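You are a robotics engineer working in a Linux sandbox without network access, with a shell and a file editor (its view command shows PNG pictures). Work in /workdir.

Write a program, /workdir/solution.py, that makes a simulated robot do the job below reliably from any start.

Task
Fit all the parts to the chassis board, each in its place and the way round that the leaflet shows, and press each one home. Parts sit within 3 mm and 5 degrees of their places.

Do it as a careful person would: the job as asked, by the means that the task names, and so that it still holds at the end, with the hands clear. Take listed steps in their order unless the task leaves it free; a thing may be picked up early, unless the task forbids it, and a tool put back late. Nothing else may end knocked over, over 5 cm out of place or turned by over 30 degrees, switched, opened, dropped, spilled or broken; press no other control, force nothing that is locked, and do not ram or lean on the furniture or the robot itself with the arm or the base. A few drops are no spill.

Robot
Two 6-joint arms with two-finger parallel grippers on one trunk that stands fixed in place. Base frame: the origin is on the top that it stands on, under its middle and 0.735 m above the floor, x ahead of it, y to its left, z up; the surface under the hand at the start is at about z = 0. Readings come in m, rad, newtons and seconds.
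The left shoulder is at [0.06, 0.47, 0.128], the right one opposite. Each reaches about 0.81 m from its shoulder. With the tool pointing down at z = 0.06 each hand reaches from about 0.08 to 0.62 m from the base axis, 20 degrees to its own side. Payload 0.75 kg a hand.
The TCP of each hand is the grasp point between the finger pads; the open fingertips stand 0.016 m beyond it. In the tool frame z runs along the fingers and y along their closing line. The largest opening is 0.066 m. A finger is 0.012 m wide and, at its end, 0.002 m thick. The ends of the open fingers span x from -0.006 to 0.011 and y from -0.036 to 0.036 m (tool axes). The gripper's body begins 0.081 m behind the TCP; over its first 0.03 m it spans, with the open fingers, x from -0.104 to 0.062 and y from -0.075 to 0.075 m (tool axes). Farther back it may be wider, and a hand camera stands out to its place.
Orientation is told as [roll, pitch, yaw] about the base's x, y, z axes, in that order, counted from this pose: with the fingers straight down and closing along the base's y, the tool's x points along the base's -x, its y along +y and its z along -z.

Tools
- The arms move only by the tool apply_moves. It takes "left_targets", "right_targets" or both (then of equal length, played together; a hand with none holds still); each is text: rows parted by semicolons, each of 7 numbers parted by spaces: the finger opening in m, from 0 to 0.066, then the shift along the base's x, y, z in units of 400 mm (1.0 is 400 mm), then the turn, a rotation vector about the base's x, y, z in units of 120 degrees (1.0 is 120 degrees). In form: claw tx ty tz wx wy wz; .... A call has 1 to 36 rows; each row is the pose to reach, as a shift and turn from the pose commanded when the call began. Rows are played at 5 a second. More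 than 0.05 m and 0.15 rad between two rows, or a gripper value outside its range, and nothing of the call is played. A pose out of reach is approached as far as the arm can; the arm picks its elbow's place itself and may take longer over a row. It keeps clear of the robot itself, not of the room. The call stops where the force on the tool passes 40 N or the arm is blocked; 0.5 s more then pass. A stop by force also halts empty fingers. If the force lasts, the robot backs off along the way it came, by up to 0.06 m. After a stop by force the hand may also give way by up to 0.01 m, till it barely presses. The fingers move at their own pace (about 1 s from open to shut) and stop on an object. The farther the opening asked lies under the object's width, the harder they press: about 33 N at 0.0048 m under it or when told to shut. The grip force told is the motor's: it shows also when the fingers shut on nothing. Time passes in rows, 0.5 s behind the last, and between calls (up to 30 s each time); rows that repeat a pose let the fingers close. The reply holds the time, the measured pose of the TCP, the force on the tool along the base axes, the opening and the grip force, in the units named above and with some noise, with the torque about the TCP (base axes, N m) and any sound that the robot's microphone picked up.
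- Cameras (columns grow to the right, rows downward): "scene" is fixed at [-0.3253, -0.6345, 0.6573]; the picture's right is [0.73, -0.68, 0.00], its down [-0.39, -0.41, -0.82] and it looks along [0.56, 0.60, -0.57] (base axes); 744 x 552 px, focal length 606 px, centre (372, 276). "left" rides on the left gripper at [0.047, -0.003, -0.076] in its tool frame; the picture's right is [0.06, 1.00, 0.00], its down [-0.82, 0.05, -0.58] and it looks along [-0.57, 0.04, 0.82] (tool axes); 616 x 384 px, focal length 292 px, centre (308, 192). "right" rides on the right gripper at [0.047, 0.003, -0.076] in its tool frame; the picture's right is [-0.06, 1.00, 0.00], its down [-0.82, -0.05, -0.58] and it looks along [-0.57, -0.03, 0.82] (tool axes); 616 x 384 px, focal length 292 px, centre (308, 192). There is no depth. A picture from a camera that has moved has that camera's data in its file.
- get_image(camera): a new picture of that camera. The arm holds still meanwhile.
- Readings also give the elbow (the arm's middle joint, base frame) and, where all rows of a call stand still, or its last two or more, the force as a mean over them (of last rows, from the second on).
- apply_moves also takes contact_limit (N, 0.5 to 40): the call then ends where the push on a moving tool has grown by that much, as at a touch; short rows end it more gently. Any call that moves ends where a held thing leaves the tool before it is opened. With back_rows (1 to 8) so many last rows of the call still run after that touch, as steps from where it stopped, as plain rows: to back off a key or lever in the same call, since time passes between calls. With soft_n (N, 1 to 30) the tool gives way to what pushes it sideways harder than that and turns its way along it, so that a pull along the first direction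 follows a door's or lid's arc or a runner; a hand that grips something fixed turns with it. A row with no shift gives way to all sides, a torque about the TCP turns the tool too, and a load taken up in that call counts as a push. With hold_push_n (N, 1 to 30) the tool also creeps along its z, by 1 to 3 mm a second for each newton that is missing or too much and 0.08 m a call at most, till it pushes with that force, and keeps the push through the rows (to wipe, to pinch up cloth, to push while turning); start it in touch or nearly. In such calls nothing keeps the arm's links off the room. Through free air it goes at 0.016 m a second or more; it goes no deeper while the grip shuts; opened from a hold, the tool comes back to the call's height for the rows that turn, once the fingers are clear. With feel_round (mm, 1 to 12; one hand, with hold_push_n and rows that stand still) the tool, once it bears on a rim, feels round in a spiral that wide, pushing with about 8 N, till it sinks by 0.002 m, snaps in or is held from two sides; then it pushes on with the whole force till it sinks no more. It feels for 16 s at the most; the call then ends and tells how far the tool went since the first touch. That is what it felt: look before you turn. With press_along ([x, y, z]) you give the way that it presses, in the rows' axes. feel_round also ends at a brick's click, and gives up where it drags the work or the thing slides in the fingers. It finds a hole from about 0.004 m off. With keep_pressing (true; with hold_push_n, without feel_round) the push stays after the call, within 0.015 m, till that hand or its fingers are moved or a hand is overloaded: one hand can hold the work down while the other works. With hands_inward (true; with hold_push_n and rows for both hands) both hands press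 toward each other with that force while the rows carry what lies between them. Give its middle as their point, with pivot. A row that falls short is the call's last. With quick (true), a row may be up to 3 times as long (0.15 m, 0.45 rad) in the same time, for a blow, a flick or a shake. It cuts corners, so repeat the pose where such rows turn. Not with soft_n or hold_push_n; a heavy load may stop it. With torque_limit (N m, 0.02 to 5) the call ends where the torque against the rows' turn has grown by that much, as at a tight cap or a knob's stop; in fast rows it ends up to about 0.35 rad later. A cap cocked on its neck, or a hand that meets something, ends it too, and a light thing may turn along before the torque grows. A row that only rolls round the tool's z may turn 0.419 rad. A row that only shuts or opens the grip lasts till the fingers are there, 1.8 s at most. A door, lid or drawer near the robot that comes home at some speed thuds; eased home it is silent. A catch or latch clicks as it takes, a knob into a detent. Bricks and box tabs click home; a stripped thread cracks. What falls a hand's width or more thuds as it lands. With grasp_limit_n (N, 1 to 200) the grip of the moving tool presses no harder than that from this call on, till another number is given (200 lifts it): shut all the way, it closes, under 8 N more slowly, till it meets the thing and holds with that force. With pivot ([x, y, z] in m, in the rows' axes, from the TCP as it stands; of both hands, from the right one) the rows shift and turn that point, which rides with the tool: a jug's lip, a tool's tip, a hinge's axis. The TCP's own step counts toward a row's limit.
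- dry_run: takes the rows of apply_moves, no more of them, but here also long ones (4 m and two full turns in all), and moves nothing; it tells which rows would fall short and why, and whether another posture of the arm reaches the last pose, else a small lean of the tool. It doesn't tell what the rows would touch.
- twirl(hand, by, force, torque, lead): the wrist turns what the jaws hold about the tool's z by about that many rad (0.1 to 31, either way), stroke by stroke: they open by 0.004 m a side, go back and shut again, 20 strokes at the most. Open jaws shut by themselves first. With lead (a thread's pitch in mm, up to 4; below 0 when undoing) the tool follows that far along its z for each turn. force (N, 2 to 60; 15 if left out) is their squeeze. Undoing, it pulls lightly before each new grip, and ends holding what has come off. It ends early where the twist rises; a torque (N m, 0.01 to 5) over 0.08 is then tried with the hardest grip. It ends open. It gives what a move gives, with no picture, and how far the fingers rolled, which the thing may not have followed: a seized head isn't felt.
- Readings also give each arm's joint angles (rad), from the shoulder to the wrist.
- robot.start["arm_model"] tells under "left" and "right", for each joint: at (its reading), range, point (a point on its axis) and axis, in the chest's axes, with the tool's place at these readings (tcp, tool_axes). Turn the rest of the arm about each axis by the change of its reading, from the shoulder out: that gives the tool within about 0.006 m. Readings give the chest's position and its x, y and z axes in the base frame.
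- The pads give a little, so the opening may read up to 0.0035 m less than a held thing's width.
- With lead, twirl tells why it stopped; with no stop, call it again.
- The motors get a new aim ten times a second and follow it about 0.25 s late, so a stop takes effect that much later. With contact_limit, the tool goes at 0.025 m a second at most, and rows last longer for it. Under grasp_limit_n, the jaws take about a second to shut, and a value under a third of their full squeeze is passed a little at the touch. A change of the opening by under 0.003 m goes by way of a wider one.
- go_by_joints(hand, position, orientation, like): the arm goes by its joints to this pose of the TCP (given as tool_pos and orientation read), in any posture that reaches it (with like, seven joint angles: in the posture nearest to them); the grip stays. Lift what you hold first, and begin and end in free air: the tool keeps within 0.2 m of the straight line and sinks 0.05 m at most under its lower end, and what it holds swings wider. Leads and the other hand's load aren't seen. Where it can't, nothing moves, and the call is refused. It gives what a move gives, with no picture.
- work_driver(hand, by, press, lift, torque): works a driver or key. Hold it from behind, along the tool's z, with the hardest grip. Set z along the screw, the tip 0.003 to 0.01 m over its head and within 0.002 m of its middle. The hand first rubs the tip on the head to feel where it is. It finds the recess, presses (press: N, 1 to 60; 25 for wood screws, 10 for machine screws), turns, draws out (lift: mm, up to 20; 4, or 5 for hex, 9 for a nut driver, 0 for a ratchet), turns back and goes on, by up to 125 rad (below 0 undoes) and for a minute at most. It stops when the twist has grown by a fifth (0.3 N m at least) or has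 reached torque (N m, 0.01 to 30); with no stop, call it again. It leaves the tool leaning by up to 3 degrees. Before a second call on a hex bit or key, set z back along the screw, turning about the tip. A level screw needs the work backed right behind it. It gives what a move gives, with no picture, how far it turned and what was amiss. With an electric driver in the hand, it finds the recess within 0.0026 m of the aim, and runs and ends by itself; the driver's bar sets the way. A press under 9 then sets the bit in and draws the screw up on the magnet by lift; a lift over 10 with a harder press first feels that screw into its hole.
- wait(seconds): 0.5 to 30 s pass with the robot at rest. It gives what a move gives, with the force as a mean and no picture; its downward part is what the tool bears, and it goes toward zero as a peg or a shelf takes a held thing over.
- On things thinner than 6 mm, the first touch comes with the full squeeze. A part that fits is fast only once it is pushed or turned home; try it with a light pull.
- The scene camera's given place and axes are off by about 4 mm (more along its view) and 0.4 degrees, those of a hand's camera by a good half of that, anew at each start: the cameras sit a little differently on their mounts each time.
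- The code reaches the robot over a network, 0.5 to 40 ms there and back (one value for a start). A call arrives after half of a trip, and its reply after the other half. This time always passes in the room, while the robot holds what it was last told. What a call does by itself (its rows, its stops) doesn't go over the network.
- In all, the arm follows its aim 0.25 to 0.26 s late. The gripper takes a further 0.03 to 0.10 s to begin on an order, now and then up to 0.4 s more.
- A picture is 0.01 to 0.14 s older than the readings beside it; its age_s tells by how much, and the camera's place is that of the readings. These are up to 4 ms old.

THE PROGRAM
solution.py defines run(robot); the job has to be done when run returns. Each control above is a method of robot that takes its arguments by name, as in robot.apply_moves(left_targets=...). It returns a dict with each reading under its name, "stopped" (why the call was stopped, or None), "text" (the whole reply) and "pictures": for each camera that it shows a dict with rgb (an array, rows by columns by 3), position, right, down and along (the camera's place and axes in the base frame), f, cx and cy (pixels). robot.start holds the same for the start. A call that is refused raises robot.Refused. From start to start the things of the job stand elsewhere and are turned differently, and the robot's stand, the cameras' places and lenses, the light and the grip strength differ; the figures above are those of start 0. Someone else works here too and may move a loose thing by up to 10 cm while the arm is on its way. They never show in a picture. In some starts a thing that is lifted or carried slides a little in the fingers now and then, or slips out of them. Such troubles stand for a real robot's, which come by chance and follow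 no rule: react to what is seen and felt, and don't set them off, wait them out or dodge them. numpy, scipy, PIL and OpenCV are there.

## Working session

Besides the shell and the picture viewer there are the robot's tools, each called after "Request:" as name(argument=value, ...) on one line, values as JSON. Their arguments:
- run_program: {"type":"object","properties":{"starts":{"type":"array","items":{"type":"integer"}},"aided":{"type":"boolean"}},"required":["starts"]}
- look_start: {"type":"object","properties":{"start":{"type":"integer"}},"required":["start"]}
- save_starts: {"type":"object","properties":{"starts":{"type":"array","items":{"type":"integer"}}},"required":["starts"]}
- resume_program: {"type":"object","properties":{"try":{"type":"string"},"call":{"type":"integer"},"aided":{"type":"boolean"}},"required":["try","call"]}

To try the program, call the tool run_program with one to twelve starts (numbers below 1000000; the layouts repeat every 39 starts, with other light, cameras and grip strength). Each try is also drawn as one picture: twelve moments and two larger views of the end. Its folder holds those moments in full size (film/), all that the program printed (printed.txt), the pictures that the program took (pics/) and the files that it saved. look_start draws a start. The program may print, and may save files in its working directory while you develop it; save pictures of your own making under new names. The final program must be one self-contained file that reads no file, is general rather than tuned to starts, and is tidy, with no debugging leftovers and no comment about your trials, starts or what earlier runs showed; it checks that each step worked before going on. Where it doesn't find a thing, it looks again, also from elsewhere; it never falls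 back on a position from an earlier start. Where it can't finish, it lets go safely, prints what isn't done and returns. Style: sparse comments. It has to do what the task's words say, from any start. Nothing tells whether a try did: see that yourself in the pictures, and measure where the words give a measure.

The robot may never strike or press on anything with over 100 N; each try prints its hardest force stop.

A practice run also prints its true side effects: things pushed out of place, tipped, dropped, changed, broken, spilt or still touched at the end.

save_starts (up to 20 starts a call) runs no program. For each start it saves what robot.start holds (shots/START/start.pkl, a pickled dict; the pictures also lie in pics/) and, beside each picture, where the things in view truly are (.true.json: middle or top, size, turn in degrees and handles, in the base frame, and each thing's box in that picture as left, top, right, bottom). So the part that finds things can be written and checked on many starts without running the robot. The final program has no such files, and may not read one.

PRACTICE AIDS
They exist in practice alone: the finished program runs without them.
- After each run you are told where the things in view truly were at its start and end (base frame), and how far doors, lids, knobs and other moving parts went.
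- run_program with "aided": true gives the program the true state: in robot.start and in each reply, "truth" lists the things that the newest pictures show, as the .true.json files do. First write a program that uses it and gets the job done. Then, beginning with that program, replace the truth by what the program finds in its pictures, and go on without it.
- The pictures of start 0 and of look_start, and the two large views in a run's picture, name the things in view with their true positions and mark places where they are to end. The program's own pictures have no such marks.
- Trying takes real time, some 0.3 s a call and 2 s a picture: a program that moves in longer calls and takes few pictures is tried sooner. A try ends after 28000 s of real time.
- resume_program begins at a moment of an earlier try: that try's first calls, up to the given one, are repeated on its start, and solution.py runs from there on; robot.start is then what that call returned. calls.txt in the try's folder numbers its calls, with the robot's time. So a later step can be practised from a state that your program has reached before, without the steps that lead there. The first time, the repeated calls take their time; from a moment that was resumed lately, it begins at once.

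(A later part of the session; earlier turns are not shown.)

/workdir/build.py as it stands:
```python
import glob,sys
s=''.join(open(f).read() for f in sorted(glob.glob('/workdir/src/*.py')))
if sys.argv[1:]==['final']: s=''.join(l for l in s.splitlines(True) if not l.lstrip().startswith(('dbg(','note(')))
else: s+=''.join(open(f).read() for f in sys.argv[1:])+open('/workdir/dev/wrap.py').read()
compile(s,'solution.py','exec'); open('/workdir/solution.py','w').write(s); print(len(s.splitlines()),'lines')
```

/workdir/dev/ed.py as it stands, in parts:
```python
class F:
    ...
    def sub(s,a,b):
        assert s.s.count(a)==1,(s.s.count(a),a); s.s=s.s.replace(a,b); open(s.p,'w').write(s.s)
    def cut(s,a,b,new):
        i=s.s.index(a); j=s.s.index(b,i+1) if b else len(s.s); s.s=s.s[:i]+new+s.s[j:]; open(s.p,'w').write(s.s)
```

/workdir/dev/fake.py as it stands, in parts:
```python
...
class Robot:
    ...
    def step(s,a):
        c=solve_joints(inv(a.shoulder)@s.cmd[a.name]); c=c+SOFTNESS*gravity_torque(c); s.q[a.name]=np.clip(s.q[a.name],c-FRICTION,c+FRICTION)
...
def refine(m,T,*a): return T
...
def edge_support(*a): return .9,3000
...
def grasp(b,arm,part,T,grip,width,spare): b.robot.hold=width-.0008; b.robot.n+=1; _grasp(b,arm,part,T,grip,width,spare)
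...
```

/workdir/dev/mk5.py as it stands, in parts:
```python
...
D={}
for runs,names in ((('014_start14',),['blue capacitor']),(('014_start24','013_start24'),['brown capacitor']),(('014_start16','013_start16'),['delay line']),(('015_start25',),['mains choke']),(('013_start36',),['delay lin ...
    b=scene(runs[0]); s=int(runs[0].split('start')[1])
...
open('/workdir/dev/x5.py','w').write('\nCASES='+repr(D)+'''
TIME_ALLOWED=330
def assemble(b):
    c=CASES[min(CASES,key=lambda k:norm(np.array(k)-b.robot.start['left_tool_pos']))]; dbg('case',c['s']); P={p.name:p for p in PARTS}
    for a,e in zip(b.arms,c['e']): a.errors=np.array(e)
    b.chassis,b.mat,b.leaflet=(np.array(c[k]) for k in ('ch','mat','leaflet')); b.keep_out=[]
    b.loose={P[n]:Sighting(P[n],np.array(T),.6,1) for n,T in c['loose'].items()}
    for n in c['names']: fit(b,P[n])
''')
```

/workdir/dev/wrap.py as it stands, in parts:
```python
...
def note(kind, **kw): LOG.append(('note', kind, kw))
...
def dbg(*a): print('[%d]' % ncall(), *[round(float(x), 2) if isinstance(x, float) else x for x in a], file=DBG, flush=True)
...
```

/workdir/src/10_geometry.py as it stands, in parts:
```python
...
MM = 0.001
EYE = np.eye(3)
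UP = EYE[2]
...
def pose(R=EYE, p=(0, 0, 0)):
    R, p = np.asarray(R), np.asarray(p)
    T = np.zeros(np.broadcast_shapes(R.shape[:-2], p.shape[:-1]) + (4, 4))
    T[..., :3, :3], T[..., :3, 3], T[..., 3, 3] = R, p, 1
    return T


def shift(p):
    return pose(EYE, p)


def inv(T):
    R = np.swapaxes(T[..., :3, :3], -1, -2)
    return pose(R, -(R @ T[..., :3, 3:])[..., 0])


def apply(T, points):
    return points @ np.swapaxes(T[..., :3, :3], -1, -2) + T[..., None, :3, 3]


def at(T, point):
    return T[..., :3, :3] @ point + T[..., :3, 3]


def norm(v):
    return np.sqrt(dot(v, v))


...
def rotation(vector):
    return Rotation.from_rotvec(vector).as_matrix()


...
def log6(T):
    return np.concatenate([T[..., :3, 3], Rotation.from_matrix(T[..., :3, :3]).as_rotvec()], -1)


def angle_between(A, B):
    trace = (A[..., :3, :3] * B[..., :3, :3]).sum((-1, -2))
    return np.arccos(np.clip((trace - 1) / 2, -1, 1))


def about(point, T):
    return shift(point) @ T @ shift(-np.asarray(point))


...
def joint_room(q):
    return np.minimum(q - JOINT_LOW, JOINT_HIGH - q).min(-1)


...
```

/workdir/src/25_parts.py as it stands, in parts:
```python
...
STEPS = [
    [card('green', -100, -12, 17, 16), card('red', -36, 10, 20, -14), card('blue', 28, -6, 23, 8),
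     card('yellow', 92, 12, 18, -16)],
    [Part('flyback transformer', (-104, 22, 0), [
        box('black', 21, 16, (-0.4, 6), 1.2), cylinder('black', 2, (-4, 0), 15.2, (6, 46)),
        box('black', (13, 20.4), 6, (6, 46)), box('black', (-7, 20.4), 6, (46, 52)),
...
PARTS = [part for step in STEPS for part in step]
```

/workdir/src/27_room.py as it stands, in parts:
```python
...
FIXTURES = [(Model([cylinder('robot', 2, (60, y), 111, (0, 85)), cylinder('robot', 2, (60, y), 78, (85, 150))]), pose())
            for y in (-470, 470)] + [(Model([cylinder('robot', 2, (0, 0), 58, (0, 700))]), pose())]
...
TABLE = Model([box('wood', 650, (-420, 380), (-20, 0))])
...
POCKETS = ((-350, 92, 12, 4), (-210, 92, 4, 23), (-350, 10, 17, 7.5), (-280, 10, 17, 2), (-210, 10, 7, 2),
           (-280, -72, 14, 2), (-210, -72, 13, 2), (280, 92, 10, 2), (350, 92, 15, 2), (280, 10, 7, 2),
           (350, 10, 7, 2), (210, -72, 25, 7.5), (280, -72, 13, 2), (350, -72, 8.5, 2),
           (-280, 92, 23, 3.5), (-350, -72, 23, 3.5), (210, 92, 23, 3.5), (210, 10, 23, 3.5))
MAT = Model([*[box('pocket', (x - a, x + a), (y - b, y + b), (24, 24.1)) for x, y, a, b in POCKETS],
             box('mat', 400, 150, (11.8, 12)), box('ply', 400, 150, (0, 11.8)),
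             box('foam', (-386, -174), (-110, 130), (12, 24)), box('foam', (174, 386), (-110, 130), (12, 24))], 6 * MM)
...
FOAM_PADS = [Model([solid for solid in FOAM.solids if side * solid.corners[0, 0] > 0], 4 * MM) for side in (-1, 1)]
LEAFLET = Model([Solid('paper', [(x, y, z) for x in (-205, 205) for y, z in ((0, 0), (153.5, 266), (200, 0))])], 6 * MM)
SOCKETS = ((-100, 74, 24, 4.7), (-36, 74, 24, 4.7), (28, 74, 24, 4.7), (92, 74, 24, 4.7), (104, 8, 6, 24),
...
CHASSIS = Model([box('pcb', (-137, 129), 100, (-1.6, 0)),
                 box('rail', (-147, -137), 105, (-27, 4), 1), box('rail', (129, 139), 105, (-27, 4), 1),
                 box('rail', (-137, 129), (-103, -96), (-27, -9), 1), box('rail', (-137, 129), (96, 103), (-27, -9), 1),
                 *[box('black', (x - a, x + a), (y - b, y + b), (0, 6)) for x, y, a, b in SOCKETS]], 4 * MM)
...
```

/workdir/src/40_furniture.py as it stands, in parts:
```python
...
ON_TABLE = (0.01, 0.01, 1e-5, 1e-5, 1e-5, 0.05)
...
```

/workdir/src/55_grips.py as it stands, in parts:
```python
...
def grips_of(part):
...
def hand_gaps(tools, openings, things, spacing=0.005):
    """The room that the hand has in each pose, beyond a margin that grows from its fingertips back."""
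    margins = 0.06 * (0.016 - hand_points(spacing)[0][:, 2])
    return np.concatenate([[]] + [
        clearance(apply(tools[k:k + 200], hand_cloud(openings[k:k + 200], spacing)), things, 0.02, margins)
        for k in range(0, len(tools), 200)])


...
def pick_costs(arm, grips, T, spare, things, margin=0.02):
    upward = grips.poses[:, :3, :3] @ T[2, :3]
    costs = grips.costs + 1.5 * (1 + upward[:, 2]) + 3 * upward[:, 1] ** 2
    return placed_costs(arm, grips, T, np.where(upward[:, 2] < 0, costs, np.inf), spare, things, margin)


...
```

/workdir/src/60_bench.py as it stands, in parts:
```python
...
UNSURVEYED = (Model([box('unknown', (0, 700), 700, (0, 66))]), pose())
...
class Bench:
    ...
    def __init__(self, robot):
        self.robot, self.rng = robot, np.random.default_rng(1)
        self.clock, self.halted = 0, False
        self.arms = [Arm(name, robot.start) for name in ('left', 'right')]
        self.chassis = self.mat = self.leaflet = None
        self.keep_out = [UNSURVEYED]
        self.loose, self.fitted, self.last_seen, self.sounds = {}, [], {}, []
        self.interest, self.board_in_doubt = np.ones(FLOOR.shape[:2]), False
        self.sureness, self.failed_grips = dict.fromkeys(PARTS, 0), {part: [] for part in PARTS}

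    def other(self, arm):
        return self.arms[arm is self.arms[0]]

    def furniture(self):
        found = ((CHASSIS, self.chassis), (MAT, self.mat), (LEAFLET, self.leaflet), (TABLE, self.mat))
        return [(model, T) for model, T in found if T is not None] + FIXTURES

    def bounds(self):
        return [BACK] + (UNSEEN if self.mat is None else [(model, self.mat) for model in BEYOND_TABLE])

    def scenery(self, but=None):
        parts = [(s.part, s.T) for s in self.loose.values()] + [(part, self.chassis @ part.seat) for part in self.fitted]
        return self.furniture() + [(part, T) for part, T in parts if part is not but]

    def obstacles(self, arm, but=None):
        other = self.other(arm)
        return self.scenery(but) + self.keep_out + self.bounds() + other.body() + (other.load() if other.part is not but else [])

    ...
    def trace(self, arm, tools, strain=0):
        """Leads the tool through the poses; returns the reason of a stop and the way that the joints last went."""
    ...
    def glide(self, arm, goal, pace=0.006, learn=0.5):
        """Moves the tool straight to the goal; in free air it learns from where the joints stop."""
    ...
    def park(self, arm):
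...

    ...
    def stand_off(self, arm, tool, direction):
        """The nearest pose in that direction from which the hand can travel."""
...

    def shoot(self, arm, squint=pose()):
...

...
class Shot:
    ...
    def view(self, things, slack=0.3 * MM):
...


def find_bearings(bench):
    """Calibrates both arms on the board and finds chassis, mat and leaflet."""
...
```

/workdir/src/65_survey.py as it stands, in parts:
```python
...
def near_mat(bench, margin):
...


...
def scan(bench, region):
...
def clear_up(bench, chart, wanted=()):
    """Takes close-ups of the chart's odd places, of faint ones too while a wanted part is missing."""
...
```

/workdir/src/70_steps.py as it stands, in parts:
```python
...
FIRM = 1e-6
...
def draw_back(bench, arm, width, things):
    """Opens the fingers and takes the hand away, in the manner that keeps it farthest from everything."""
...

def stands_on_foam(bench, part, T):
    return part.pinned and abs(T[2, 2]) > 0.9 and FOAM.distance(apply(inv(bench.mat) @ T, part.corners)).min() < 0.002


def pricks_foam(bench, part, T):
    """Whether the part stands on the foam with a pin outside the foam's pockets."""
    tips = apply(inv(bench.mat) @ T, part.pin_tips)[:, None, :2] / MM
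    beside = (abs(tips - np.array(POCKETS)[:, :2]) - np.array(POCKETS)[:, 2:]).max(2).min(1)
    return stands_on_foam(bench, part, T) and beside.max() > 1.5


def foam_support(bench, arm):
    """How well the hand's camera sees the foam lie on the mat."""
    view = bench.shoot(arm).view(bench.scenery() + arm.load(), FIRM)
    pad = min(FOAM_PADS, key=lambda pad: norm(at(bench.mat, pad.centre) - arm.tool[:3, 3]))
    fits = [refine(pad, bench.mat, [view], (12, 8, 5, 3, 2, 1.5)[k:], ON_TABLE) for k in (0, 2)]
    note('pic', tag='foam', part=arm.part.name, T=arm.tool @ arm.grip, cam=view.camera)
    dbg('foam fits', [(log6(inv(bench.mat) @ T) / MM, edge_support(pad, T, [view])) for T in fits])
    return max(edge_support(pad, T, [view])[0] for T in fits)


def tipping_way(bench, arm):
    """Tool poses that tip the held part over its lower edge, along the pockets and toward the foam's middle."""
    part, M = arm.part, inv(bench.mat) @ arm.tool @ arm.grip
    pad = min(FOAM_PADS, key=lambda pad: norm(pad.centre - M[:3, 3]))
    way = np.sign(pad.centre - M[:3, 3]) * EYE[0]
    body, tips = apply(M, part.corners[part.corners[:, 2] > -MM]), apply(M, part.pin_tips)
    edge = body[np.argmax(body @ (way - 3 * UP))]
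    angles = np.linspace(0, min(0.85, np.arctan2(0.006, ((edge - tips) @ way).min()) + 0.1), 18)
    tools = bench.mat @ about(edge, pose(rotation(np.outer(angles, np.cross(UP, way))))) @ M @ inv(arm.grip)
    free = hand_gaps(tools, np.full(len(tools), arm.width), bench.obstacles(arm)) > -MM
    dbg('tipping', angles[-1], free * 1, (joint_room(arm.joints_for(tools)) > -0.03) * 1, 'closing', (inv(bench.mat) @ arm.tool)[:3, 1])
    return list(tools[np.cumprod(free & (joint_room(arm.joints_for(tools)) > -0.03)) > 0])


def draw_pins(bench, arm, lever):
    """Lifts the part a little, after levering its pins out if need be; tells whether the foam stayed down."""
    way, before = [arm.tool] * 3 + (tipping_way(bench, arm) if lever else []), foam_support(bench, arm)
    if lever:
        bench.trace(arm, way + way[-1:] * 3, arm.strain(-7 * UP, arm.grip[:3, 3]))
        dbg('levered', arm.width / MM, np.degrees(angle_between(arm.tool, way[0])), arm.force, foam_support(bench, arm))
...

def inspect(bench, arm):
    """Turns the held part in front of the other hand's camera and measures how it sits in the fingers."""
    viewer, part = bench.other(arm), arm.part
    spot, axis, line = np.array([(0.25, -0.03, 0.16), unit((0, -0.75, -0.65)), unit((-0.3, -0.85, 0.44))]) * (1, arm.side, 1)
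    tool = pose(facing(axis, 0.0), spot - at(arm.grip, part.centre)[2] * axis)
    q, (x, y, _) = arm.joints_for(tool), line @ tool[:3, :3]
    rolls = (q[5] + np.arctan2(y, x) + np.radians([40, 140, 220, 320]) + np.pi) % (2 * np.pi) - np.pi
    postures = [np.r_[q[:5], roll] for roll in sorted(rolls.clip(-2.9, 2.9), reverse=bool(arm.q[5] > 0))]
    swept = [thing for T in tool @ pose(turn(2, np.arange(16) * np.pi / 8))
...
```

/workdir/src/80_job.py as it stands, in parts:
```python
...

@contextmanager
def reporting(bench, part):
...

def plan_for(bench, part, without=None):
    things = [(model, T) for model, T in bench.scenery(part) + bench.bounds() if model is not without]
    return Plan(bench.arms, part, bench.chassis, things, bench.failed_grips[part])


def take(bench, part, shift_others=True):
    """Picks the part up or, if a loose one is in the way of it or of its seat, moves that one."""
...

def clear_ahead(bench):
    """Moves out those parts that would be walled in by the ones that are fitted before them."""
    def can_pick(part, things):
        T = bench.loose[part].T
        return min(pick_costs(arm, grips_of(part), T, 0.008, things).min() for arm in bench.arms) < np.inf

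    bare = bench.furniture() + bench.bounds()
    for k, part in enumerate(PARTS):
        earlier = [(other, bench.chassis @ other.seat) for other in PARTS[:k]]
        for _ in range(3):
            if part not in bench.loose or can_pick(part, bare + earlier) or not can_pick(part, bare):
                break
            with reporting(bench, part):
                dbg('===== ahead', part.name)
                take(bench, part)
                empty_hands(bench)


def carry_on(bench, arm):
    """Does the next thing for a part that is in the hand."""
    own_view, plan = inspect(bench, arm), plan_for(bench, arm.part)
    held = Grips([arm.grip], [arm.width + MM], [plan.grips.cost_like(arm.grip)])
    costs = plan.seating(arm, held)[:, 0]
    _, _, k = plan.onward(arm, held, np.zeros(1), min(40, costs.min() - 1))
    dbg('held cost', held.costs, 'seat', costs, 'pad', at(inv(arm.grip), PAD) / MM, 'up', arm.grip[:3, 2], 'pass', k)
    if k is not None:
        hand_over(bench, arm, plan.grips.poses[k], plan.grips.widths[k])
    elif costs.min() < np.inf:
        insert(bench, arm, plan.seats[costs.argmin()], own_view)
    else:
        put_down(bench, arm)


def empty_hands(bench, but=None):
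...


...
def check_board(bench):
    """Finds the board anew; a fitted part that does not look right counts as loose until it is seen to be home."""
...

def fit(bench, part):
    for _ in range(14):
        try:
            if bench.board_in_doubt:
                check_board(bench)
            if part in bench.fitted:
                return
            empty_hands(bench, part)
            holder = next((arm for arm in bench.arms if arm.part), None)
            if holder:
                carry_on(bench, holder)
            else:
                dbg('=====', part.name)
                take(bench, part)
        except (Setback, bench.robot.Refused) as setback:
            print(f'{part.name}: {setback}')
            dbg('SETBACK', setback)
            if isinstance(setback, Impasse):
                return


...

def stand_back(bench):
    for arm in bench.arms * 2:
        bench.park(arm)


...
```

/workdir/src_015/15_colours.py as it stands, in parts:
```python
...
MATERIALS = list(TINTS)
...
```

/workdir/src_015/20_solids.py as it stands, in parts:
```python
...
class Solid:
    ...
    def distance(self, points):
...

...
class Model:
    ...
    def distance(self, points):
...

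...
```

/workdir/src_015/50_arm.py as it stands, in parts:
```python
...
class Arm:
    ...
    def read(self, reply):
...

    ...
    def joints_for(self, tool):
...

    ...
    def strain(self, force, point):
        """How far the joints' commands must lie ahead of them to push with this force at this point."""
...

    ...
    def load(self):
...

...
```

```bash
cd /workdir && grep -n "FOAM\|MAT\b" src/*.py dev/fake.py dev/replay.py | cut -c1-170; cat dev/ed.py; sleep 100; cat tmp/t26.txt
```

```text
src/27_room.py:25:MAT = Model([*[box('pocket', (x - a, x + a), (y - b, y + b), (24, 24.1)) for x, y, a, b in POCKETS],
src/27_room.py:28:FOAM = Model([solid for solid in MAT.solids if MATERIALS[solid.material] in ('foam', 'pocket')], 4 * MM)
src/27_room.py:29:FOAM_PADS = [Model([solid for solid in FOAM.solids if side * solid.corners[0, 0] > 0], 4 * MM) for side in (-1, 1)]
src/40_furniture.py:61:        plan = plan + from_above(view, 2.0 * pink - 1, MAT.high[2])
src/40_furniture.py:63:    T = match_plan(np.sign(plan), MAT, {'foam': 1}, yaws, 0, around(chassis[:3, 3], 0.15))
src/40_furniture.py:64:    return refine(MAT, T, views, (8, 5, 3, 2, 1.5), ON_TABLE)
src/60_bench.py:42:        found = ((CHASSIS, self.chassis), (MAT, self.mat), (LEAFLET, self.leaflet), (TABLE, self.mat))
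src/65_survey.py:11:    return MAT.distance(apply(inv(bench.mat), FLOOR.reshape(-1, 3))).reshape(FLOOR.shape[:2]) < margin
src/70_steps.py:49:    return part.pinned and abs(T[2, 2]) > 0.9 and FOAM.distance(apply(inv(bench.mat) @ T, part.corners)).min() < 0.002
src/70_steps.py:62:    pad = min(FOAM_PADS, key=lambda pad: norm(at(bench.mat, pad.centre) - arm.tool[:3, 3]))
src/70_steps.py:72:    pad = min(FOAM_PADS, key=lambda pad: norm(pad.centre - M[:3, 3]))
class F:
    def __init__(s,n):
        import glob; s.p=glob.glob(f'/workdir/src/{n}*.py')[0]; s.s=open(s.p).read()
    def sub(s,a,b):
        assert s.s.count(a)==1,(s.s.count(a),a); s.s=s.s.replace(a,b); open(s.p,'w').write(s.s)
    def cut(s,a,b,new):
        i=s.s.index(a); j=s.s.index(b,i+1) if b else len(s.s); s.s=s.s[:i]+new+s.s[j:]; open(s.p,'w').write(s.s)
013_start11 [ 0.1  0.2 -0.1] chassis off 0.016 [    0.86 25602.82]
013_start12 [-0.1  0.1 -0. ] chassis off 0.016 [    0.92 26143.95]
013_start14 [ 0.1 -0.1 -0.1] chassis off 0.016 [    0.9  25486.75]
013_start16 [ 0.   0.1 -0.1] chassis off 0.016 [    0.9  27975.28]
013_start19 [ 0.1  0.  -0.2] chassis off 0.014 [    0.92 26040.3 ]
013_start24 [-0.1  0.2  0. ] chassis off 0.016 [    0.92 28752.16]
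013_start26 [-0.   0.3  0.1] chassis off 0.016 [    0.93 26828.25]
013_start27 [-0.1  0.1  0.1] chassis off 0.029 [    0.89 27346.73]
013_start33 [-0.2  0.2  0. ] chassis off 0.016 [    0.89 22399.41]
013_start36 [-0.1  0.1 -0.1] chassis off 0.016 [    0.93 25323.67]
013_start5 [ 0.1 -0.2 -0.1] chassis off 0.041 [    0.89 21784.41]
013_start7 [ 0.5  0.3 -0. ] chassis off 0.016 [    0.84 27794.61]
014_start14 [0. 0. 0.] chassis off 0.016 [    0.91 24689.39]
014_start16 [0. 0. 0.] chassis off 0.016 [    0.88 26721.52]
014_start24 [0. 0. 0.] chassis off 0.016 [    0.92 26334.64]
015_start10 [0. 0. 0.] chassis off 0.016 [    0.9  23490.89]
015_start17 [-0. -0.  0.] chassis off 0.016 [    0.92 27494.66]
015_start18 [-0.  0. -0.] chassis off 0.016 [    0.89 27471.48]
015_start22 [0. 0. 0.] chassis off 0.016 [    0.93 25732.31]
015_start28 [0. 0. 0.] chassis off 0.016 [    0.9  27004.99]
015_start4 [-0.  0. -0.] chassis off 0.016 [    0.91 26496.65]
015_start6 [0.1 0.  0. ] chassis off 0.016 [    0.9  26382.63]
```

```bash
cd /workdir
cat > tmp/e.py <<'E'
exec(open('dev/ed.py').read())
F('27').cut("FOAM = Model(","LEAFLET =",'''BARE_MAT = Model([solid for solid in MAT.solids if MATERIALS[solid.material] in ('mat', 'ply')], 6 * MM)
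FOAM_PADS = [Model([solid for solid in MAT.solids if solid not in BARE_MAT.solids and side * solid.corners[0, 0] > 0], 5 * MM)
             for side in (-1, 1)]
''')
f=F('60')
f.sub("        self.keep_out = [UNSURVEYED]\n","        self.keep_out, self.pad_shifts = [UNSURVEYED], dict.fromkeys(FOAM_PADS, pose())\n")
f.cut("    def furniture(self):","    def bounds(",'''    def pads(self):
        return [(pad, self.mat @ T) for pad, T in self.pad_shifts.items() if self.mat is not None]

    def pad_near(self, T):
        return min(self.pads(), key=lambda pad: norm(at(pad[1], pad[0].centre) - T[:3, 3]))

    def furniture(self):
        found = ((CHASSIS, self.chassis), (BARE_MAT, self.mat), (LEAFLET, self.leaflet), (TABLE, self.mat))
        return self.pads() + [(model, T) for model, T in found if T is not None] + FIXTURES

''')
f=F('70')
f.cut("def stands_on_foam","def inspect(",'''def stands_on_foam(bench, part, T):
    pad, place = bench.pad_near(T)
    return part.pinned and abs(T[2, 2]) > 0.9 and pad.distance(apply(inv(place) @ T, part.corners)).min() < 0.002


def pricks_foam(bench, part, T):
    """Whether the part stands on the foam with a pin outside the foam's pockets."""
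    tips = apply(inv(bench.pad_near(T)[1]) @ T, part.pin_tips)[:, None, :2] / MM
    beside = (abs(tips - np.array(POCKETS)[:, :2]) - np.array(POCKETS)[:, 2:]).max(2).min(1)
    return stands_on_foam(bench, part, T) and beside.max() > 1.5


def find_pad(bench, arm):
    """Finds the foam pad under the hand anew; returns how well it is seen to lie flat on the mat."""
    view, (pad, place) = bench.shoot(arm).view(bench.scenery() + arm.load(), FIRM), bench.pad_near(arm.tool)
    fits = [refine(pad, place, [view], (18, 12, 8, 5, 3, 2, 1.5)[k:], ON_TABLE) for k in (0, 1, 3)]
    supports = [edge_support(pad, T, [view])[0] for T in fits]
    note('pic', tag='foam', part=arm.part.name, T=arm.tool @ arm.grip, cam=view.camera)
    dbg('foam fits', [log6(about(-pad.centre, inv(bench.mat) @ T))[[0, 1, 5]] / MM for T in fits], np.array(supports))
    if max(supports) > 0.7:
        bench.pad_shifts[pad] = inv(bench.mat) @ fits[np.argmax(supports)]
    return max(supports)


def tipping_way(bench, arm):
    """Tool poses that tip the held part over its lower edge, along the pockets and toward the pad's middle."""
    part, (pad, place) = arm.part, bench.pad_near(arm.tool)
    M = inv(place) @ arm.tool @ arm.grip
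    way = np.sign(pad.centre - M[:3, 3]) * EYE[0]
    body, tips = apply(M, part.corners[part.corners[:, 2] > -MM]), apply(M, part.pin_tips)
    edge = body[np.argmax(body @ (way - 3 * UP))]
    angles = np.linspace(0, min(0.85, np.arctan2(0.006, ((edge - tips) @ way).min()) + 0.1), 30)
    tools = place @ about(edge, pose(rotation(np.outer(angles, np.cross(UP, way))))) @ M @ inv(arm.grip)
    free = hand_gaps(tools, np.full(len(tools), arm.width), bench.obstacles(arm)) > -MM
    dbg('tipping', angles[-1], free.mean(), (joint_room(arm.joints_for(tools)) > -0.03).mean(), 'closing', (inv(place) @ arm.tool)[:3, 1])
    return list(tools[np.cumprod(free & (joint_room(arm.joints_for(tools)) > -0.03)) > 0])


def draw_pins(bench, arm, lever):
    """Lifts the part a little, after levering its pins out if need be; tells whether the foam stayed down."""
    before = find_pad(bench, arm)
    way = [arm.tool] * 3 + (tipping_way(bench, arm) if lever else [])
    if lever:
        bench.trace(arm, way + way[-1:] * 30, arm.strain(-7 * UP, arm.grip[:3, 3]))
        dbg('levered', arm.width / MM, np.degrees(angle_between(arm.tool, way[0])), arm.force)
    bench.glide(arm, shift(0.016 * UP) @ way[-1], 0.002, 0)
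    if find_pad(bench, arm) > 0.6 * before:
        return True
    bench.glide(arm, way[-1], 0.002, 0)
    bench.trace(arm, way[::-1])
    find_pad(bench, arm)
    return False


def pick_up(bench, part, arm, grip, width, spare):
    bench.park(bench.other(arm))
    seen = bench.loose[part]
    grasp(bench, arm, part, seen.T, grip, width, spare)
    bench.sureness[part] = bench.loose.pop(part).lead
    if stands_on_foam(bench, part, seen.T):
        stuck = pricks_foam(bench, part, seen.T) and seen.T[2, 2] > 0
        if not any(draw_pins(bench, arm, lever) for lever in (False, True)[int(stuck):]):
            bench.loose[part] = seen
            bench.failed_grips[part].append(grip)
            draw_back(bench, arm, arm.width + MM, [])
            raise (Setback if len(bench.failed_grips[part]) < 5 else Impasse)('it sticks in the foam')
    bench.glide(arm, bench.stand_off(arm, arm.tool, UP), 0.005)


''')
E
python3 tmp/e.py; sed -n 1,200p src/30*; sed -n 60,140p src/20*
```

```text
# ---------------------------------------------------------------- pictures

WIDTH, HEIGHT, FOCAL = 616, 384, 291.5
LENS = np.array([[FOCAL, 0, (WIDTH - 1) / 2], [0, FOCAL, (HEIGHT - 1) / 2], [0, 0, 1]])
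CAST = np.float32([0.6, 0.14, 0.08])
HALF_RAYS = np.stack(np.meshgrid(np.arange(0.5, WIDTH, 2), np.arange(0.5, HEIGHT, 2), 1), -1)[:, :, 0] @ np.linalg.inv(LENS).T


def pixels(points):
    return points[..., :2] / np.maximum(points[..., 2:], 1e-4) * FOCAL + LENS[:2, 2]


def pixel_motion(points):
    """Derivative of the pixels by the points, in the camera's frame."""
    J = np.zeros(points.shape[:-1] + (2, 3))
    J[..., 0, 0] = J[..., 1, 1] = 1
    J[..., 2] = -points[..., :2] / points[..., 2:]
    return J * FOCAL / points[..., 2:, None]


def sample(image, uv, method=cv2.INTER_LINEAR):
    if not uv.size:
        return np.zeros(uv.shape[:-1] + image.shape[2:], image.dtype)
    grid = np.clip(uv, -1000, 5000).astype(np.float32).reshape(len(uv), -1, 2)
    return cv2.remap(image, grid, None, method, borderMode=cv2.BORDER_REPLICATE).reshape(uv.shape[:-1] + image.shape[2:])


def draw(camera, things, depth, material):
    for model, T in things:
        M = inv(camera) @ T
        for solid in model.solids:
            corners = apply(M, solid.corners)
            uv = pixels(corners) / 2
            (x0, y0), (x1, y1) = np.clip([uv.min(0), uv.max(0) + 2], 0, [WIDTH / 2, HEIGHT / 2]).astype(int)
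            if x1 > x0 and y1 > y0 and corners[:, 2].max() > 0:
                window = np.s_[y0:y1, x0:x1]
                t = solid.hit(inv(M)[:3, 3], HALF_RAYS[window].reshape(-1, 3) @ M[:3, :3]).reshape(y1 - y0, -1)
                nearer = (t < depth[window]) & (t > 0)
                depth[window][nearer], material[window][nearer] = t[nearer], solid.material


class View:
    """A picture with the depth and the material that the known things have in it."""

    def __init__(self, rgb, camera, things, slack=0.3 * MM):
        self.rgb, self.camera, self.slack = rgb.astype(np.float32), camera, slack
        self.depth = np.full(HALF_RAYS.shape[:2], 9, np.float32)
        self.material = np.zeros(HALF_RAYS.shape[:2], np.uint8)
        draw(camera, things, self.depth, self.material)
        hiding = self.depth - np.float32(0.005) * (self.material == MATERIALS.index('robot'))
        self.nearest = cv2.erode(hiding, np.ones((3, 3)), borderValue=0)

    @cached_property
    def tints(self):
        tints = tint(cv2.GaussianBlur(self.rgb, (0, 0), 0.7))
        known = np.isin(self.material, [MATERIALS.index(m) for m in ('wood', 'mat', 'foam')]) & (self.depth < 0.5)
        if known.sum() > 1500:
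            tints -= np.median(tints[::2, ::2][known] - TINT_TABLE[self.material[known], :3], 0).clip(-CAST, CAST)
        return tints

    @cached_property
    def background(self):
        """How well the known things explain each pixel."""
        total = 0.3 * likelihood(self.tints, 0) + 0.02
        for material in np.unique(self.material):
            near = cv2.resize(cv2.dilate(np.uint8(self.material == material), np.ones((3, 3))), (WIDTH, HEIGHT)) > 0
            usual = likelihood(self.tints[near], material)
            if MATERIALS[material] in ('wood', 'mat', 'foam', 'pcb') and near.sum() > 12000:
                cast = np.median(self.tints[near][::7], 0) - TINT_TABLE[material, :3]
                usual = np.maximum(usual, likelihood(self.tints[near] - cast, material))
            total[near] += usual
        return total

    @cached_property
    def oddness(self):
        """From 0 to 1, how sure it is that a pixel shows something other than the known things."""
        chance = 0.3 * likelihood(self.tints, 0) + 0.02
        rims = cv2.morphologyEx(self.material, cv2.MORPH_GRADIENT, np.ones((5, 5)))
        rims, board = (np.kron(mask, np.ones((2, 2), bool)) for mask in (rims > 0, self.material == MATERIALS.index('pcb')))
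        ruffle = cv2.morphologyEx(self.tints[..., 0], cv2.MORPH_GRADIENT, np.ones((3, 3))) * ~(rims | board)
        known = self.background + board * likelihood(self.tints, MATERIALS.index('silk'))
        odd = np.maximum(chance / known, np.clip(ruffle / 0.15 - 1, 0, 1))
        return cv2.morphologyEx(cv2.medianBlur(np.float32(odd), 3), cv2.MORPH_CLOSE, np.ones((9, 9)))

    def seen_from(self, frame):
        view = copy.copy(self)
        view.camera = inv(frame) @ self.camera
        return view

    def nudged(self, offset):
        view = copy.copy(self)
        view.camera = self.camera @ shift(offset)
        return view

    def sees(self, points, tolerance=4 * MM):
        free = sample(self.nearest, pixels(points) / 2 - 0.25, cv2.INTER_NEAREST)
        return (points[..., 2] > 0.03) & (points[..., 2] * 0.98 < free + tolerance)

    def find_edges(self, model, T, reach):
        """Searches across each edge of the model for the likeliest edge of the picture."""
        M = inv(self.camera) @ T
        point, along, distinct, owner = model.visible_edges(inv(M)[:3, 3])
        seen = self.sees(apply(M, point))
        point, along, distinct, owner = point[seen], along[seen], distinct[seen], owner[seen]
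        local = apply(M, point)
        motion = pixel_motion(local) @ M[:3, :3]
        tangent = (motion @ along[..., None])[..., 0]
        length, tangent = norm(tangent), unit(tangent)
        normal = tangent[:, ::-1] * (1, -1)
        steps = np.arange(-2 * reach - 1.5, 2 * reach + 1.6, 0.5)
        line = pixels(local)[:, None] + steps[:, None] * normal[:, None]
        profile = sum(sample(self.rgb, line + k * tangent[:, None], cv2.INTER_CUBIC) for k in (-1.5, -0.5, 0.5, 1.5)) / 4
        change = profile[:, 3:] - profile[:, :-3]
        slope = norm(change) * (change.sum(-1) * model.sheen[owner, None] >= 0)
        contrast = slope / (norm(profile[:, 3:] + profile[:, :-3]) / 2 + 40)
        before, peak, after = slope[:, :-2], slope[:, 1:-1], slope[:, 2:]
        offset = steps[1:-4] + 0.75 + 0.25 * (after - before) / np.maximum(2 * peak - before - after, 1e-6)
        strength = (contrast ** 2 / (contrast ** 2 + 0.1 ** 2))[:, 1:-1] * ((peak >= before) & (peak > after))
        best = np.arange(len(point)), (strength * np.exp(-0.5 * (offset / reach) ** 2)).argmax(1)
        pull = (normal[:, None] @ motion)[:, 0]
        return point, pull, np.clip(offset[best], -99, 99), strength[best], length * distinct, owner


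def spread(length, angle):
    return (length,) * 3 + (angle,) * 3


def refine(model, T, views, reaches=(4, 3, 2, 1.5, 1, 1), doubt=spread(0.01, 0.3)):
    return fit_edges(model, T, views, reaches, doubt)[0]


def fit_edges(model, T, views, reaches, doubt):
    """Moves the model onto the pictures' edges; the cameras shift by their slack. Pose, covariance and shifts."""
    start, shifts = T, np.zeros((len(views), 3))
    prior = 1 / np.r_[doubt, np.outer([view.slack for view in views], (1, 1, 2.5)).ravel()] ** 2
    for reach in reaches:
        rows, errors, weights = [], [], []
        for k, view in enumerate(views):
            point, pull, offset, strength, length, _ = view.nudged(shifts[k]).find_edges(model, T, reach)
            J = np.zeros((len(point), len(prior)))
            J[:, :3], J[:, 3:6] = pull, np.cross(point - model.centre, pull)
            J[:, 6 + 3 * k:9 + 3 * k] = -pull @ T[:3, :3].T @ view.camera[:3, :3]
            rows.append(J)
            errors.append(offset)
            weights.append(strength * length / reach ** 2)
        J, error, weight = map(np.concatenate, (rows, errors, weights))
        drift = np.r_[log6(about(-model.centre, inv(start) @ T)), shifts.ravel()]
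        step = 0 * drift
        for scale in (1, 0.6, 0.4):
            w = weight / (1 + ((error - J @ step) / (scale * reach)) ** 2)
            step = np.linalg.solve(J.T * w @ J + np.diag(prior), J.T * w @ error - prior * drift)
        T, shifts = T @ about(model.centre, exp6(step[:6])), shifts + step[6:].reshape(-1, 3)
    return T, np.linalg.inv(J.T * w @ J + np.diag(prior))[:6, :6], shifts


def edge_support(model, T, views):
    """The share of the model's edges that the pictures show, and their length in pixels."""
    offset, strength, length = map(np.concatenate, zip(*[v.find_edges(model, T, 1.5)[2:5] for v in views]))
    return length @ ((strength > 0.15) & (abs(offset) < 1.3)) / (length.sum() + 1), length.sum()
    def __init__(self, solids, step=1.5 * MM):
        self.solids, self.step = solids, step
        self.corners = np.concatenate([s.corners for s in solids])
        self.low, self.high = self.corners.min(0), self.corners.max(0)
        self.centre = (self.low + self.high) / 2
        self.radius = norm(self.corners - self.centre).max()
        self.flat = np.array([s.flat for s in solids])
        self.weight = np.array([3 if MATERIALS[s.material] == 'pin' else 1 for s in solids])
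        self.sheen = np.array([SHEEN.get(MATERIALS[s.material], 0) for s in solids])

    def distance(self, points):
        return np.min([s.distance(points) for s in self.solids], 0)

    def in_sight(self, points, eye):
        free, limit = np.ones(len(points), bool), 1 - 0.3 * MM / norm(points - eye)
        for solid in self.solids:
            if not solid.flat:
                free &= solid.hit(eye, points - eye) > limit
        return free

    @cached_property
    def edges(self):
        rows = [(*row, k) for k, s in enumerate(self.solids) for row in s.edge_samples(self.step)]
        point, along, n1, n2, radius, owner = map(np.array, zip(*rows))
        covered = [self.distance(point + (a - 0.5 * b) * 0.04 * MM) < 0 for a, b in ((n1, n2), (n2, n1))]
        n1, n2 = np.where(covered[0][:, None], n2, n1), np.where(covered[1][:, None], n1, n2)
        joint = covered[0] | covered[1]
        sharp = dot(n1, n2) < 0.6
        keep = ~(covered[0] & covered[1]) & ~(joint & np.array([s.flat for s in self.solids])[owner])
        return [a[keep] for a in (point, along, n1, n2, radius * sharp, sharp, joint, owner)]

    @cached_property
    def faces(self):
        point, area, material = map(np.array, zip(*[r for s in self.solids for r in s.face_samples(1.6 * self.step)]))
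        keep = self.distance(point + unit(area) * 0.04 * MM) > 0
        return point[keep], area[keep], material[keep]

    @lru_cache(None)
    def cloud(self, spacing):
        """Points all over the surface, those on corners and edges by preference."""
        points = np.r_[self.corners, self.edges[0], self.faces[0]]
        keep, tree = np.ones(len(points), bool), cKDTree(points)
        for k, point in enumerate(points):
            if keep[k]:
                keep[[j for j in tree.query_ball_point(point, spacing) if j > k]] = False
        return points[keep]

    def visible_edges(self, eye):
        """Points on the edges seen from eye, the piece of edge each stands for and its distinctness."""
        point, along, n1, n2, radius, sharp, joint, owner = self.edges
        front1, front2 = dot(n1, eye - point) > 0, dot(n2, eye - point) > 0
        outline = front1 != front2
        k = np.flatnonzero(outline | (front1 & (sharp | joint)))
        k = k[self.in_sight(point[k], eye)]
        both = n1[k] + n2[k]
        side = unit(np.cross(along[k], eye - point[k]))
        way = np.sign(dot(side, np.where(self.sheen[owner[k], None], both * (1, 1, 0), both)))[:, None]
        outward = np.where(outline[k, None], side * way, unit(both))
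        return (point[k] + radius[k, None] * (outward - both), along[k] * way,
                np.where((outline | joint)[k] | self.flat[owner[k]], 1, 0.5) * self.weight[owner[k]], owner[k])

    def visible_faces(self, eye):
        point, area, material = self.faces
        shown = dot(area, unit(eye - point))
        k = np.flatnonzero(shown > 0)
        k = k[self.in_sight(point[k], eye)]
        return point[k], shown[k], material[k]


def clearance(points, things, cap=0.025, margins=0):
    """For each cloud of points, its distance from the nearest of the things, up to cap, less the margins."""
    flat = points.reshape(-1, 3)
    gaps, columns = np.full(len(flat), cap), flat.T.copy()
    for model, T in things:
        middle, reach = at(T, model.centre), abs(T[:3, :3]) @ (model.high - model.centre) + cap
        near = np.flatnonzero(columns[2] < middle[2] + reach[2])
        for axis in (1, 0, 2):
            near = near[abs(columns[axis, near] - middle[axis]) < reach[axis]]
        if len(near):
            gaps[near] = np.minimum(gaps[near], model.distance(apply(inv(T), flat[near])))
    return (gaps.reshape(points.shape[:-1]) - margins).min(-1)
```

```bash
cd /workdir && cat > tmp/e.py <<'E'
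exec(open('dev/ed.py').read())
F('70').sub("    if max(supports) > 0.7:\n","    if max(supports) > max(0.7, edge_support(pad, place, [view])[0] + 0.1):\n")
f=F('80')
f.cut("@contextmanager","def plan_for",'''def attempt(step, bench, part):
    """Returns the setback that the step meets, if any."""
    try:
        step(bench, part)
    except (Setback, bench.robot.Refused) as setback:
        print(f'{part.name}: {setback}')
        dbg('SETBACK', setback)
        return setback
    return None


''')
f.cut("def clear_ahead","def carry_on",'''def move_out(bench, part):
    dbg('===== ahead', part.name)
    take(bench, part)
    empty_hands(bench)


def clear_ahead(bench):
    """Moves out those parts that would be walled in by the ones that are fitted before them."""
    def can_pick(seen, things):
        return min(pick_costs(arm, grips_of(seen.part), seen.T, 0.008, things).min() for arm in bench.arms) < np.inf

    bare = bench.furniture() + bench.bounds()
    for k, part in enumerate(PARTS):
        earlier = [(other, bench.chassis @ other.seat) for other in PARTS[:k]]
        for _ in range(3):
            seen = bench.loose.get(part)
            if not seen or can_pick(seen, bare + earlier) or not can_pick(seen, bare):
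                break
            attempt(move_out, bench, part)


''')
f.cut("def fit(bench","def stand_back",'''def advance(bench, part):
    if bench.board_in_doubt:
        check_board(bench)
        return
    empty_hands(bench, part)
    holder = next((arm for arm in bench.arms if arm.part), None)
    if holder:
        carry_on(bench, holder)
    else:
        dbg('=====', part.name)
        take(bench, part)


def fit(bench, part):
    for _ in range(16):
        if isinstance(attempt(advance, bench, part), Impasse) or (part in bench.fitted and not bench.board_in_doubt):
            return


def assemble(bench):
    find_bearings(bench)
    note('cal', e=[a.errors for a in bench.arms], ch=bench.chassis, mat=bench.mat, leaflet=bench.leaflet)
    clear_up(bench, scan(bench, near_mat(bench, 0.12)), PARTS)
    note('survey', loose={p.name: (s.T, s.share, s.lead) for p, s in bench.loose.items()})
    clear_ahead(bench)
    tries = dict.fromkeys(PARTS, 0)
    queue = [(part, k) for step in STEPS for k in (0, 1) for part in step] + [(part, 2) for part in PARTS]
    for _ in range(2):
        while part := next((p for p, k in queue if p not in bench.fitted and tries[p] == k), None):
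            tries[part] += 1
            fit(bench, part)
        check_board(bench)
        if len(bench.fitted) == len(PARTS):
            return


''')
E
python3 tmp/e.py; head -20 src/10*; grep -n "contextmanager" src/*; cat dev/fake.py
```

```text
"""Fits the eighteen parts of a television chassis with two arms and their hand cameras.

The arms calibrate themselves on the printed board. Parts are found by fitting solid models to
several pictures, passed between the hands until one can set them in, pressed home and checked.
"""
import copy
import itertools
from contextlib import contextmanager
from functools import cached_property, lru_cache

import cv2
import numpy as np
from scipy import ndimage
from scipy.sparse.csgraph import dijkstra
from scipy.spatial import ConvexHull, cKDTree
from scipy.spatial.transform import Rotation

MM = 0.001
EYE = np.eye(3)
UP = EYE[2]
src/10_geometry.py:8:from contextlib import contextmanager
# kinematic dry run of the state machine with vision stubbed: fake.py START [names]
exec(open('/workdir/dev/replay.py').read())
ALL=pickle.load(open('/workdir/tmp/poses.pkl','rb')); ROOM=pickle.load(open('/workdir/tmp/room.pkl','rb')); CH=pickle.load(open('/workdir/tmp/chassis.pkl','rb'))
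VERB=os.environ.get('V')
def dbg(*a):
    if VERB or a[0] in('no route','askew','===== ahead'): print('   ',*a)
class Robot:
    Refused=KeyError
    def __init__(s,n):
        s.start=pickle.load(open(f'/workdir/shots/{n}/start.pkl','rb')); s.b=Bench(s); s.t=0; s.pics=0
        s.cmd={a.name:a.reading for a in s.b.arms}; s.w={a.name:.066 for a in s.b.arms}; s.q={a.name:a.q for a in s.b.arms}; s.hold=0; s.n=0
    def step(s,a):
        c=solve_joints(inv(a.shoulder)@s.cmd[a.name]); c=c+SOFTNESS*gravity_torque(c); s.q[a.name]=np.clip(s.q[a.name],c-FRICTION,c+FRICTION)
    def reply(s):
        r={'stopped':None,'t':s.t}
        for a in s.b.arms:
            T=a.shoulder@chain(s.q[a.name])[2]; n=a.name
            r.update({n+'_tool_pos':T[:3,3],n+'_orientation':Rotation.from_matrix(T[:3,:3]@DOWN).as_euler('xyz'),n+'_joint angles':[0]*7,n+'_width':s.w[n],n+'_ft_force':[0,0,0]})
            if a.part and norm((T@a.grip-s.b.chassis@a.part.seat)[:2,3])<.01 and (T@a.grip-s.b.chassis@a.part.seat)[2,3]<-.002: r['heard']='snap'
        return r
    def apply_moves(s,**kw):
        for a in s.b.arms:
            if a.name+'_targets' in kw:
                C=s.cmd[a.name]; qs=[]
                for row in kw[a.name+'_targets'].split(';'):
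                    v=np.array(row.split(),float); N=pose(rotation(v[4:]*np.radians(120))@C[:3,:3],C[:3,3]+v[1:4]*.4)
                    assert norm((N-s.cmd[a.name])[:3,3])<=.05 and angle_between(N,s.cmd[a.name])<=.15
                    s.cmd[a.name]=N; s.step(a); s.t+=.2; qs.append(s.q[a.name])
                    if v[0]>0: s.w[a.name]=v[0]
                    elif not a.part: s.w[a.name]=s.hold
                if joint_room(np.array(qs)).min()<-.04: print('    joint limit',np.array(qs)[joint_room(np.array(qs)).argmin()])
        s.t+=.5; return {**s.reply(),**({'heard':'snap'} if 'feel_round' in kw else {})}
    def wait(s,seconds): return s.reply()
    def go_by_joints(s,hand,position,orientation,like):
        s.cmd[hand]=pose(Rotation.from_euler('xyz',orientation).as_matrix()@DOWN,position); return s.reply()
    def get_image(s,camera):
        a=s.b.arms[camera=='right']; C=a.shoulder@chain(s.q[camera])[2]@a.mount_reading; s.pics+=1
        return {'pictures':{camera:dict(rgb=np.zeros((384,616,3),np.uint8),right=C[:3,0],down=C[:3,1],along=C[:3,2],position=C[:3,3])}}
def draw(*a): pass
def refine(m,T,*a): return T
def fit_edges(m,T,v,*a): return T,None,np.zeros((len(v),3))
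def evidence(*a): return np.array([5.,8.])
def edge_support(*a): return .9,3000
def recognise(part,v,c,d,hints,fav=0): return hints[0],.7,2
def locate(b,part): S=close_ups(b,b.loose[part].centre,part.radius); dbg('far',[norm(x.camera[:3,3]-b.loose[part].centre).round(3) for x in S]); assert len(S)==3
_grasp=grasp
def grasp(b,arm,part,T,grip,width,spare): b.robot.hold=width-.0008; b.robot.n+=1; _grasp(b,arm,part,T,grip,width,spare)
if __name__=='__main__':
    s=int(sys.argv[1]); r=Robot(s); b=r.b; b.chassis=CH[s]; b.mat=ROOM[s]; b.leaflet=b.mat@shift([0,.163,0]); b.keep_out=[]
    b.loose={p:Sighting(p,ALL[s][p.name],.6,1) for p in PARTS if p.name in ALL[s]}; out=[]
    if not sys.argv[2:]: t=time.time(); clear_ahead(b); print('ahead',time.time()-t,r.t)
    for p in [p for p in PARTS if p in b.loose]:
        if sys.argv[2:] and not any(a in p.name for a in sys.argv[2:]): continue
        t,t0,r.n=time.time(),r.t,0; fit(b,p); out.append('%s%s g%d %.0fs/%.0f'%(p.name[:9],'' if p in b.fitted else ' FAIL',r.n,r.t-t0,time.time()-t))
    check_board(b); stand_back(b); print(s,len(b.fitted),'; '.join(out),'| sim',round(r.t),'pics',r.pics)
```

```bash
cd /workdir && sed -i '/^from contextlib/d' src/10_geometry.py && cat > tmp/e.py <<'E'
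s=open('dev/mk5.py').read()
s=s.replace("(('015_start25',),['mains choke']),(('013_start36',),['delay line'])","(('015_start4',),['mains choke']),(('013_start36',),['blue card','delay line'])")
s=s.replace("TIME_ALLOWED=330","TIME_ALLOWED=420").replace("    for n in c['names']: fit(b,P[n])","    if c['s']==4: return clear_ahead(b)\n    for n in c['names']: fit(b,P[n])")
open('dev/mk5.py','w').write(s)
E
python3 tmp/e.py; python3 dev/mk5.py && python3 build.py dev/x5.py && (timeout 200 python3 dev/fake.py 14 capac relay) 
```

```text
2340 lines
14 3 blue capa g1 81s/3; brown cap g2 99s/3; relay g1 64s/3 | sim 256 pics 44
```

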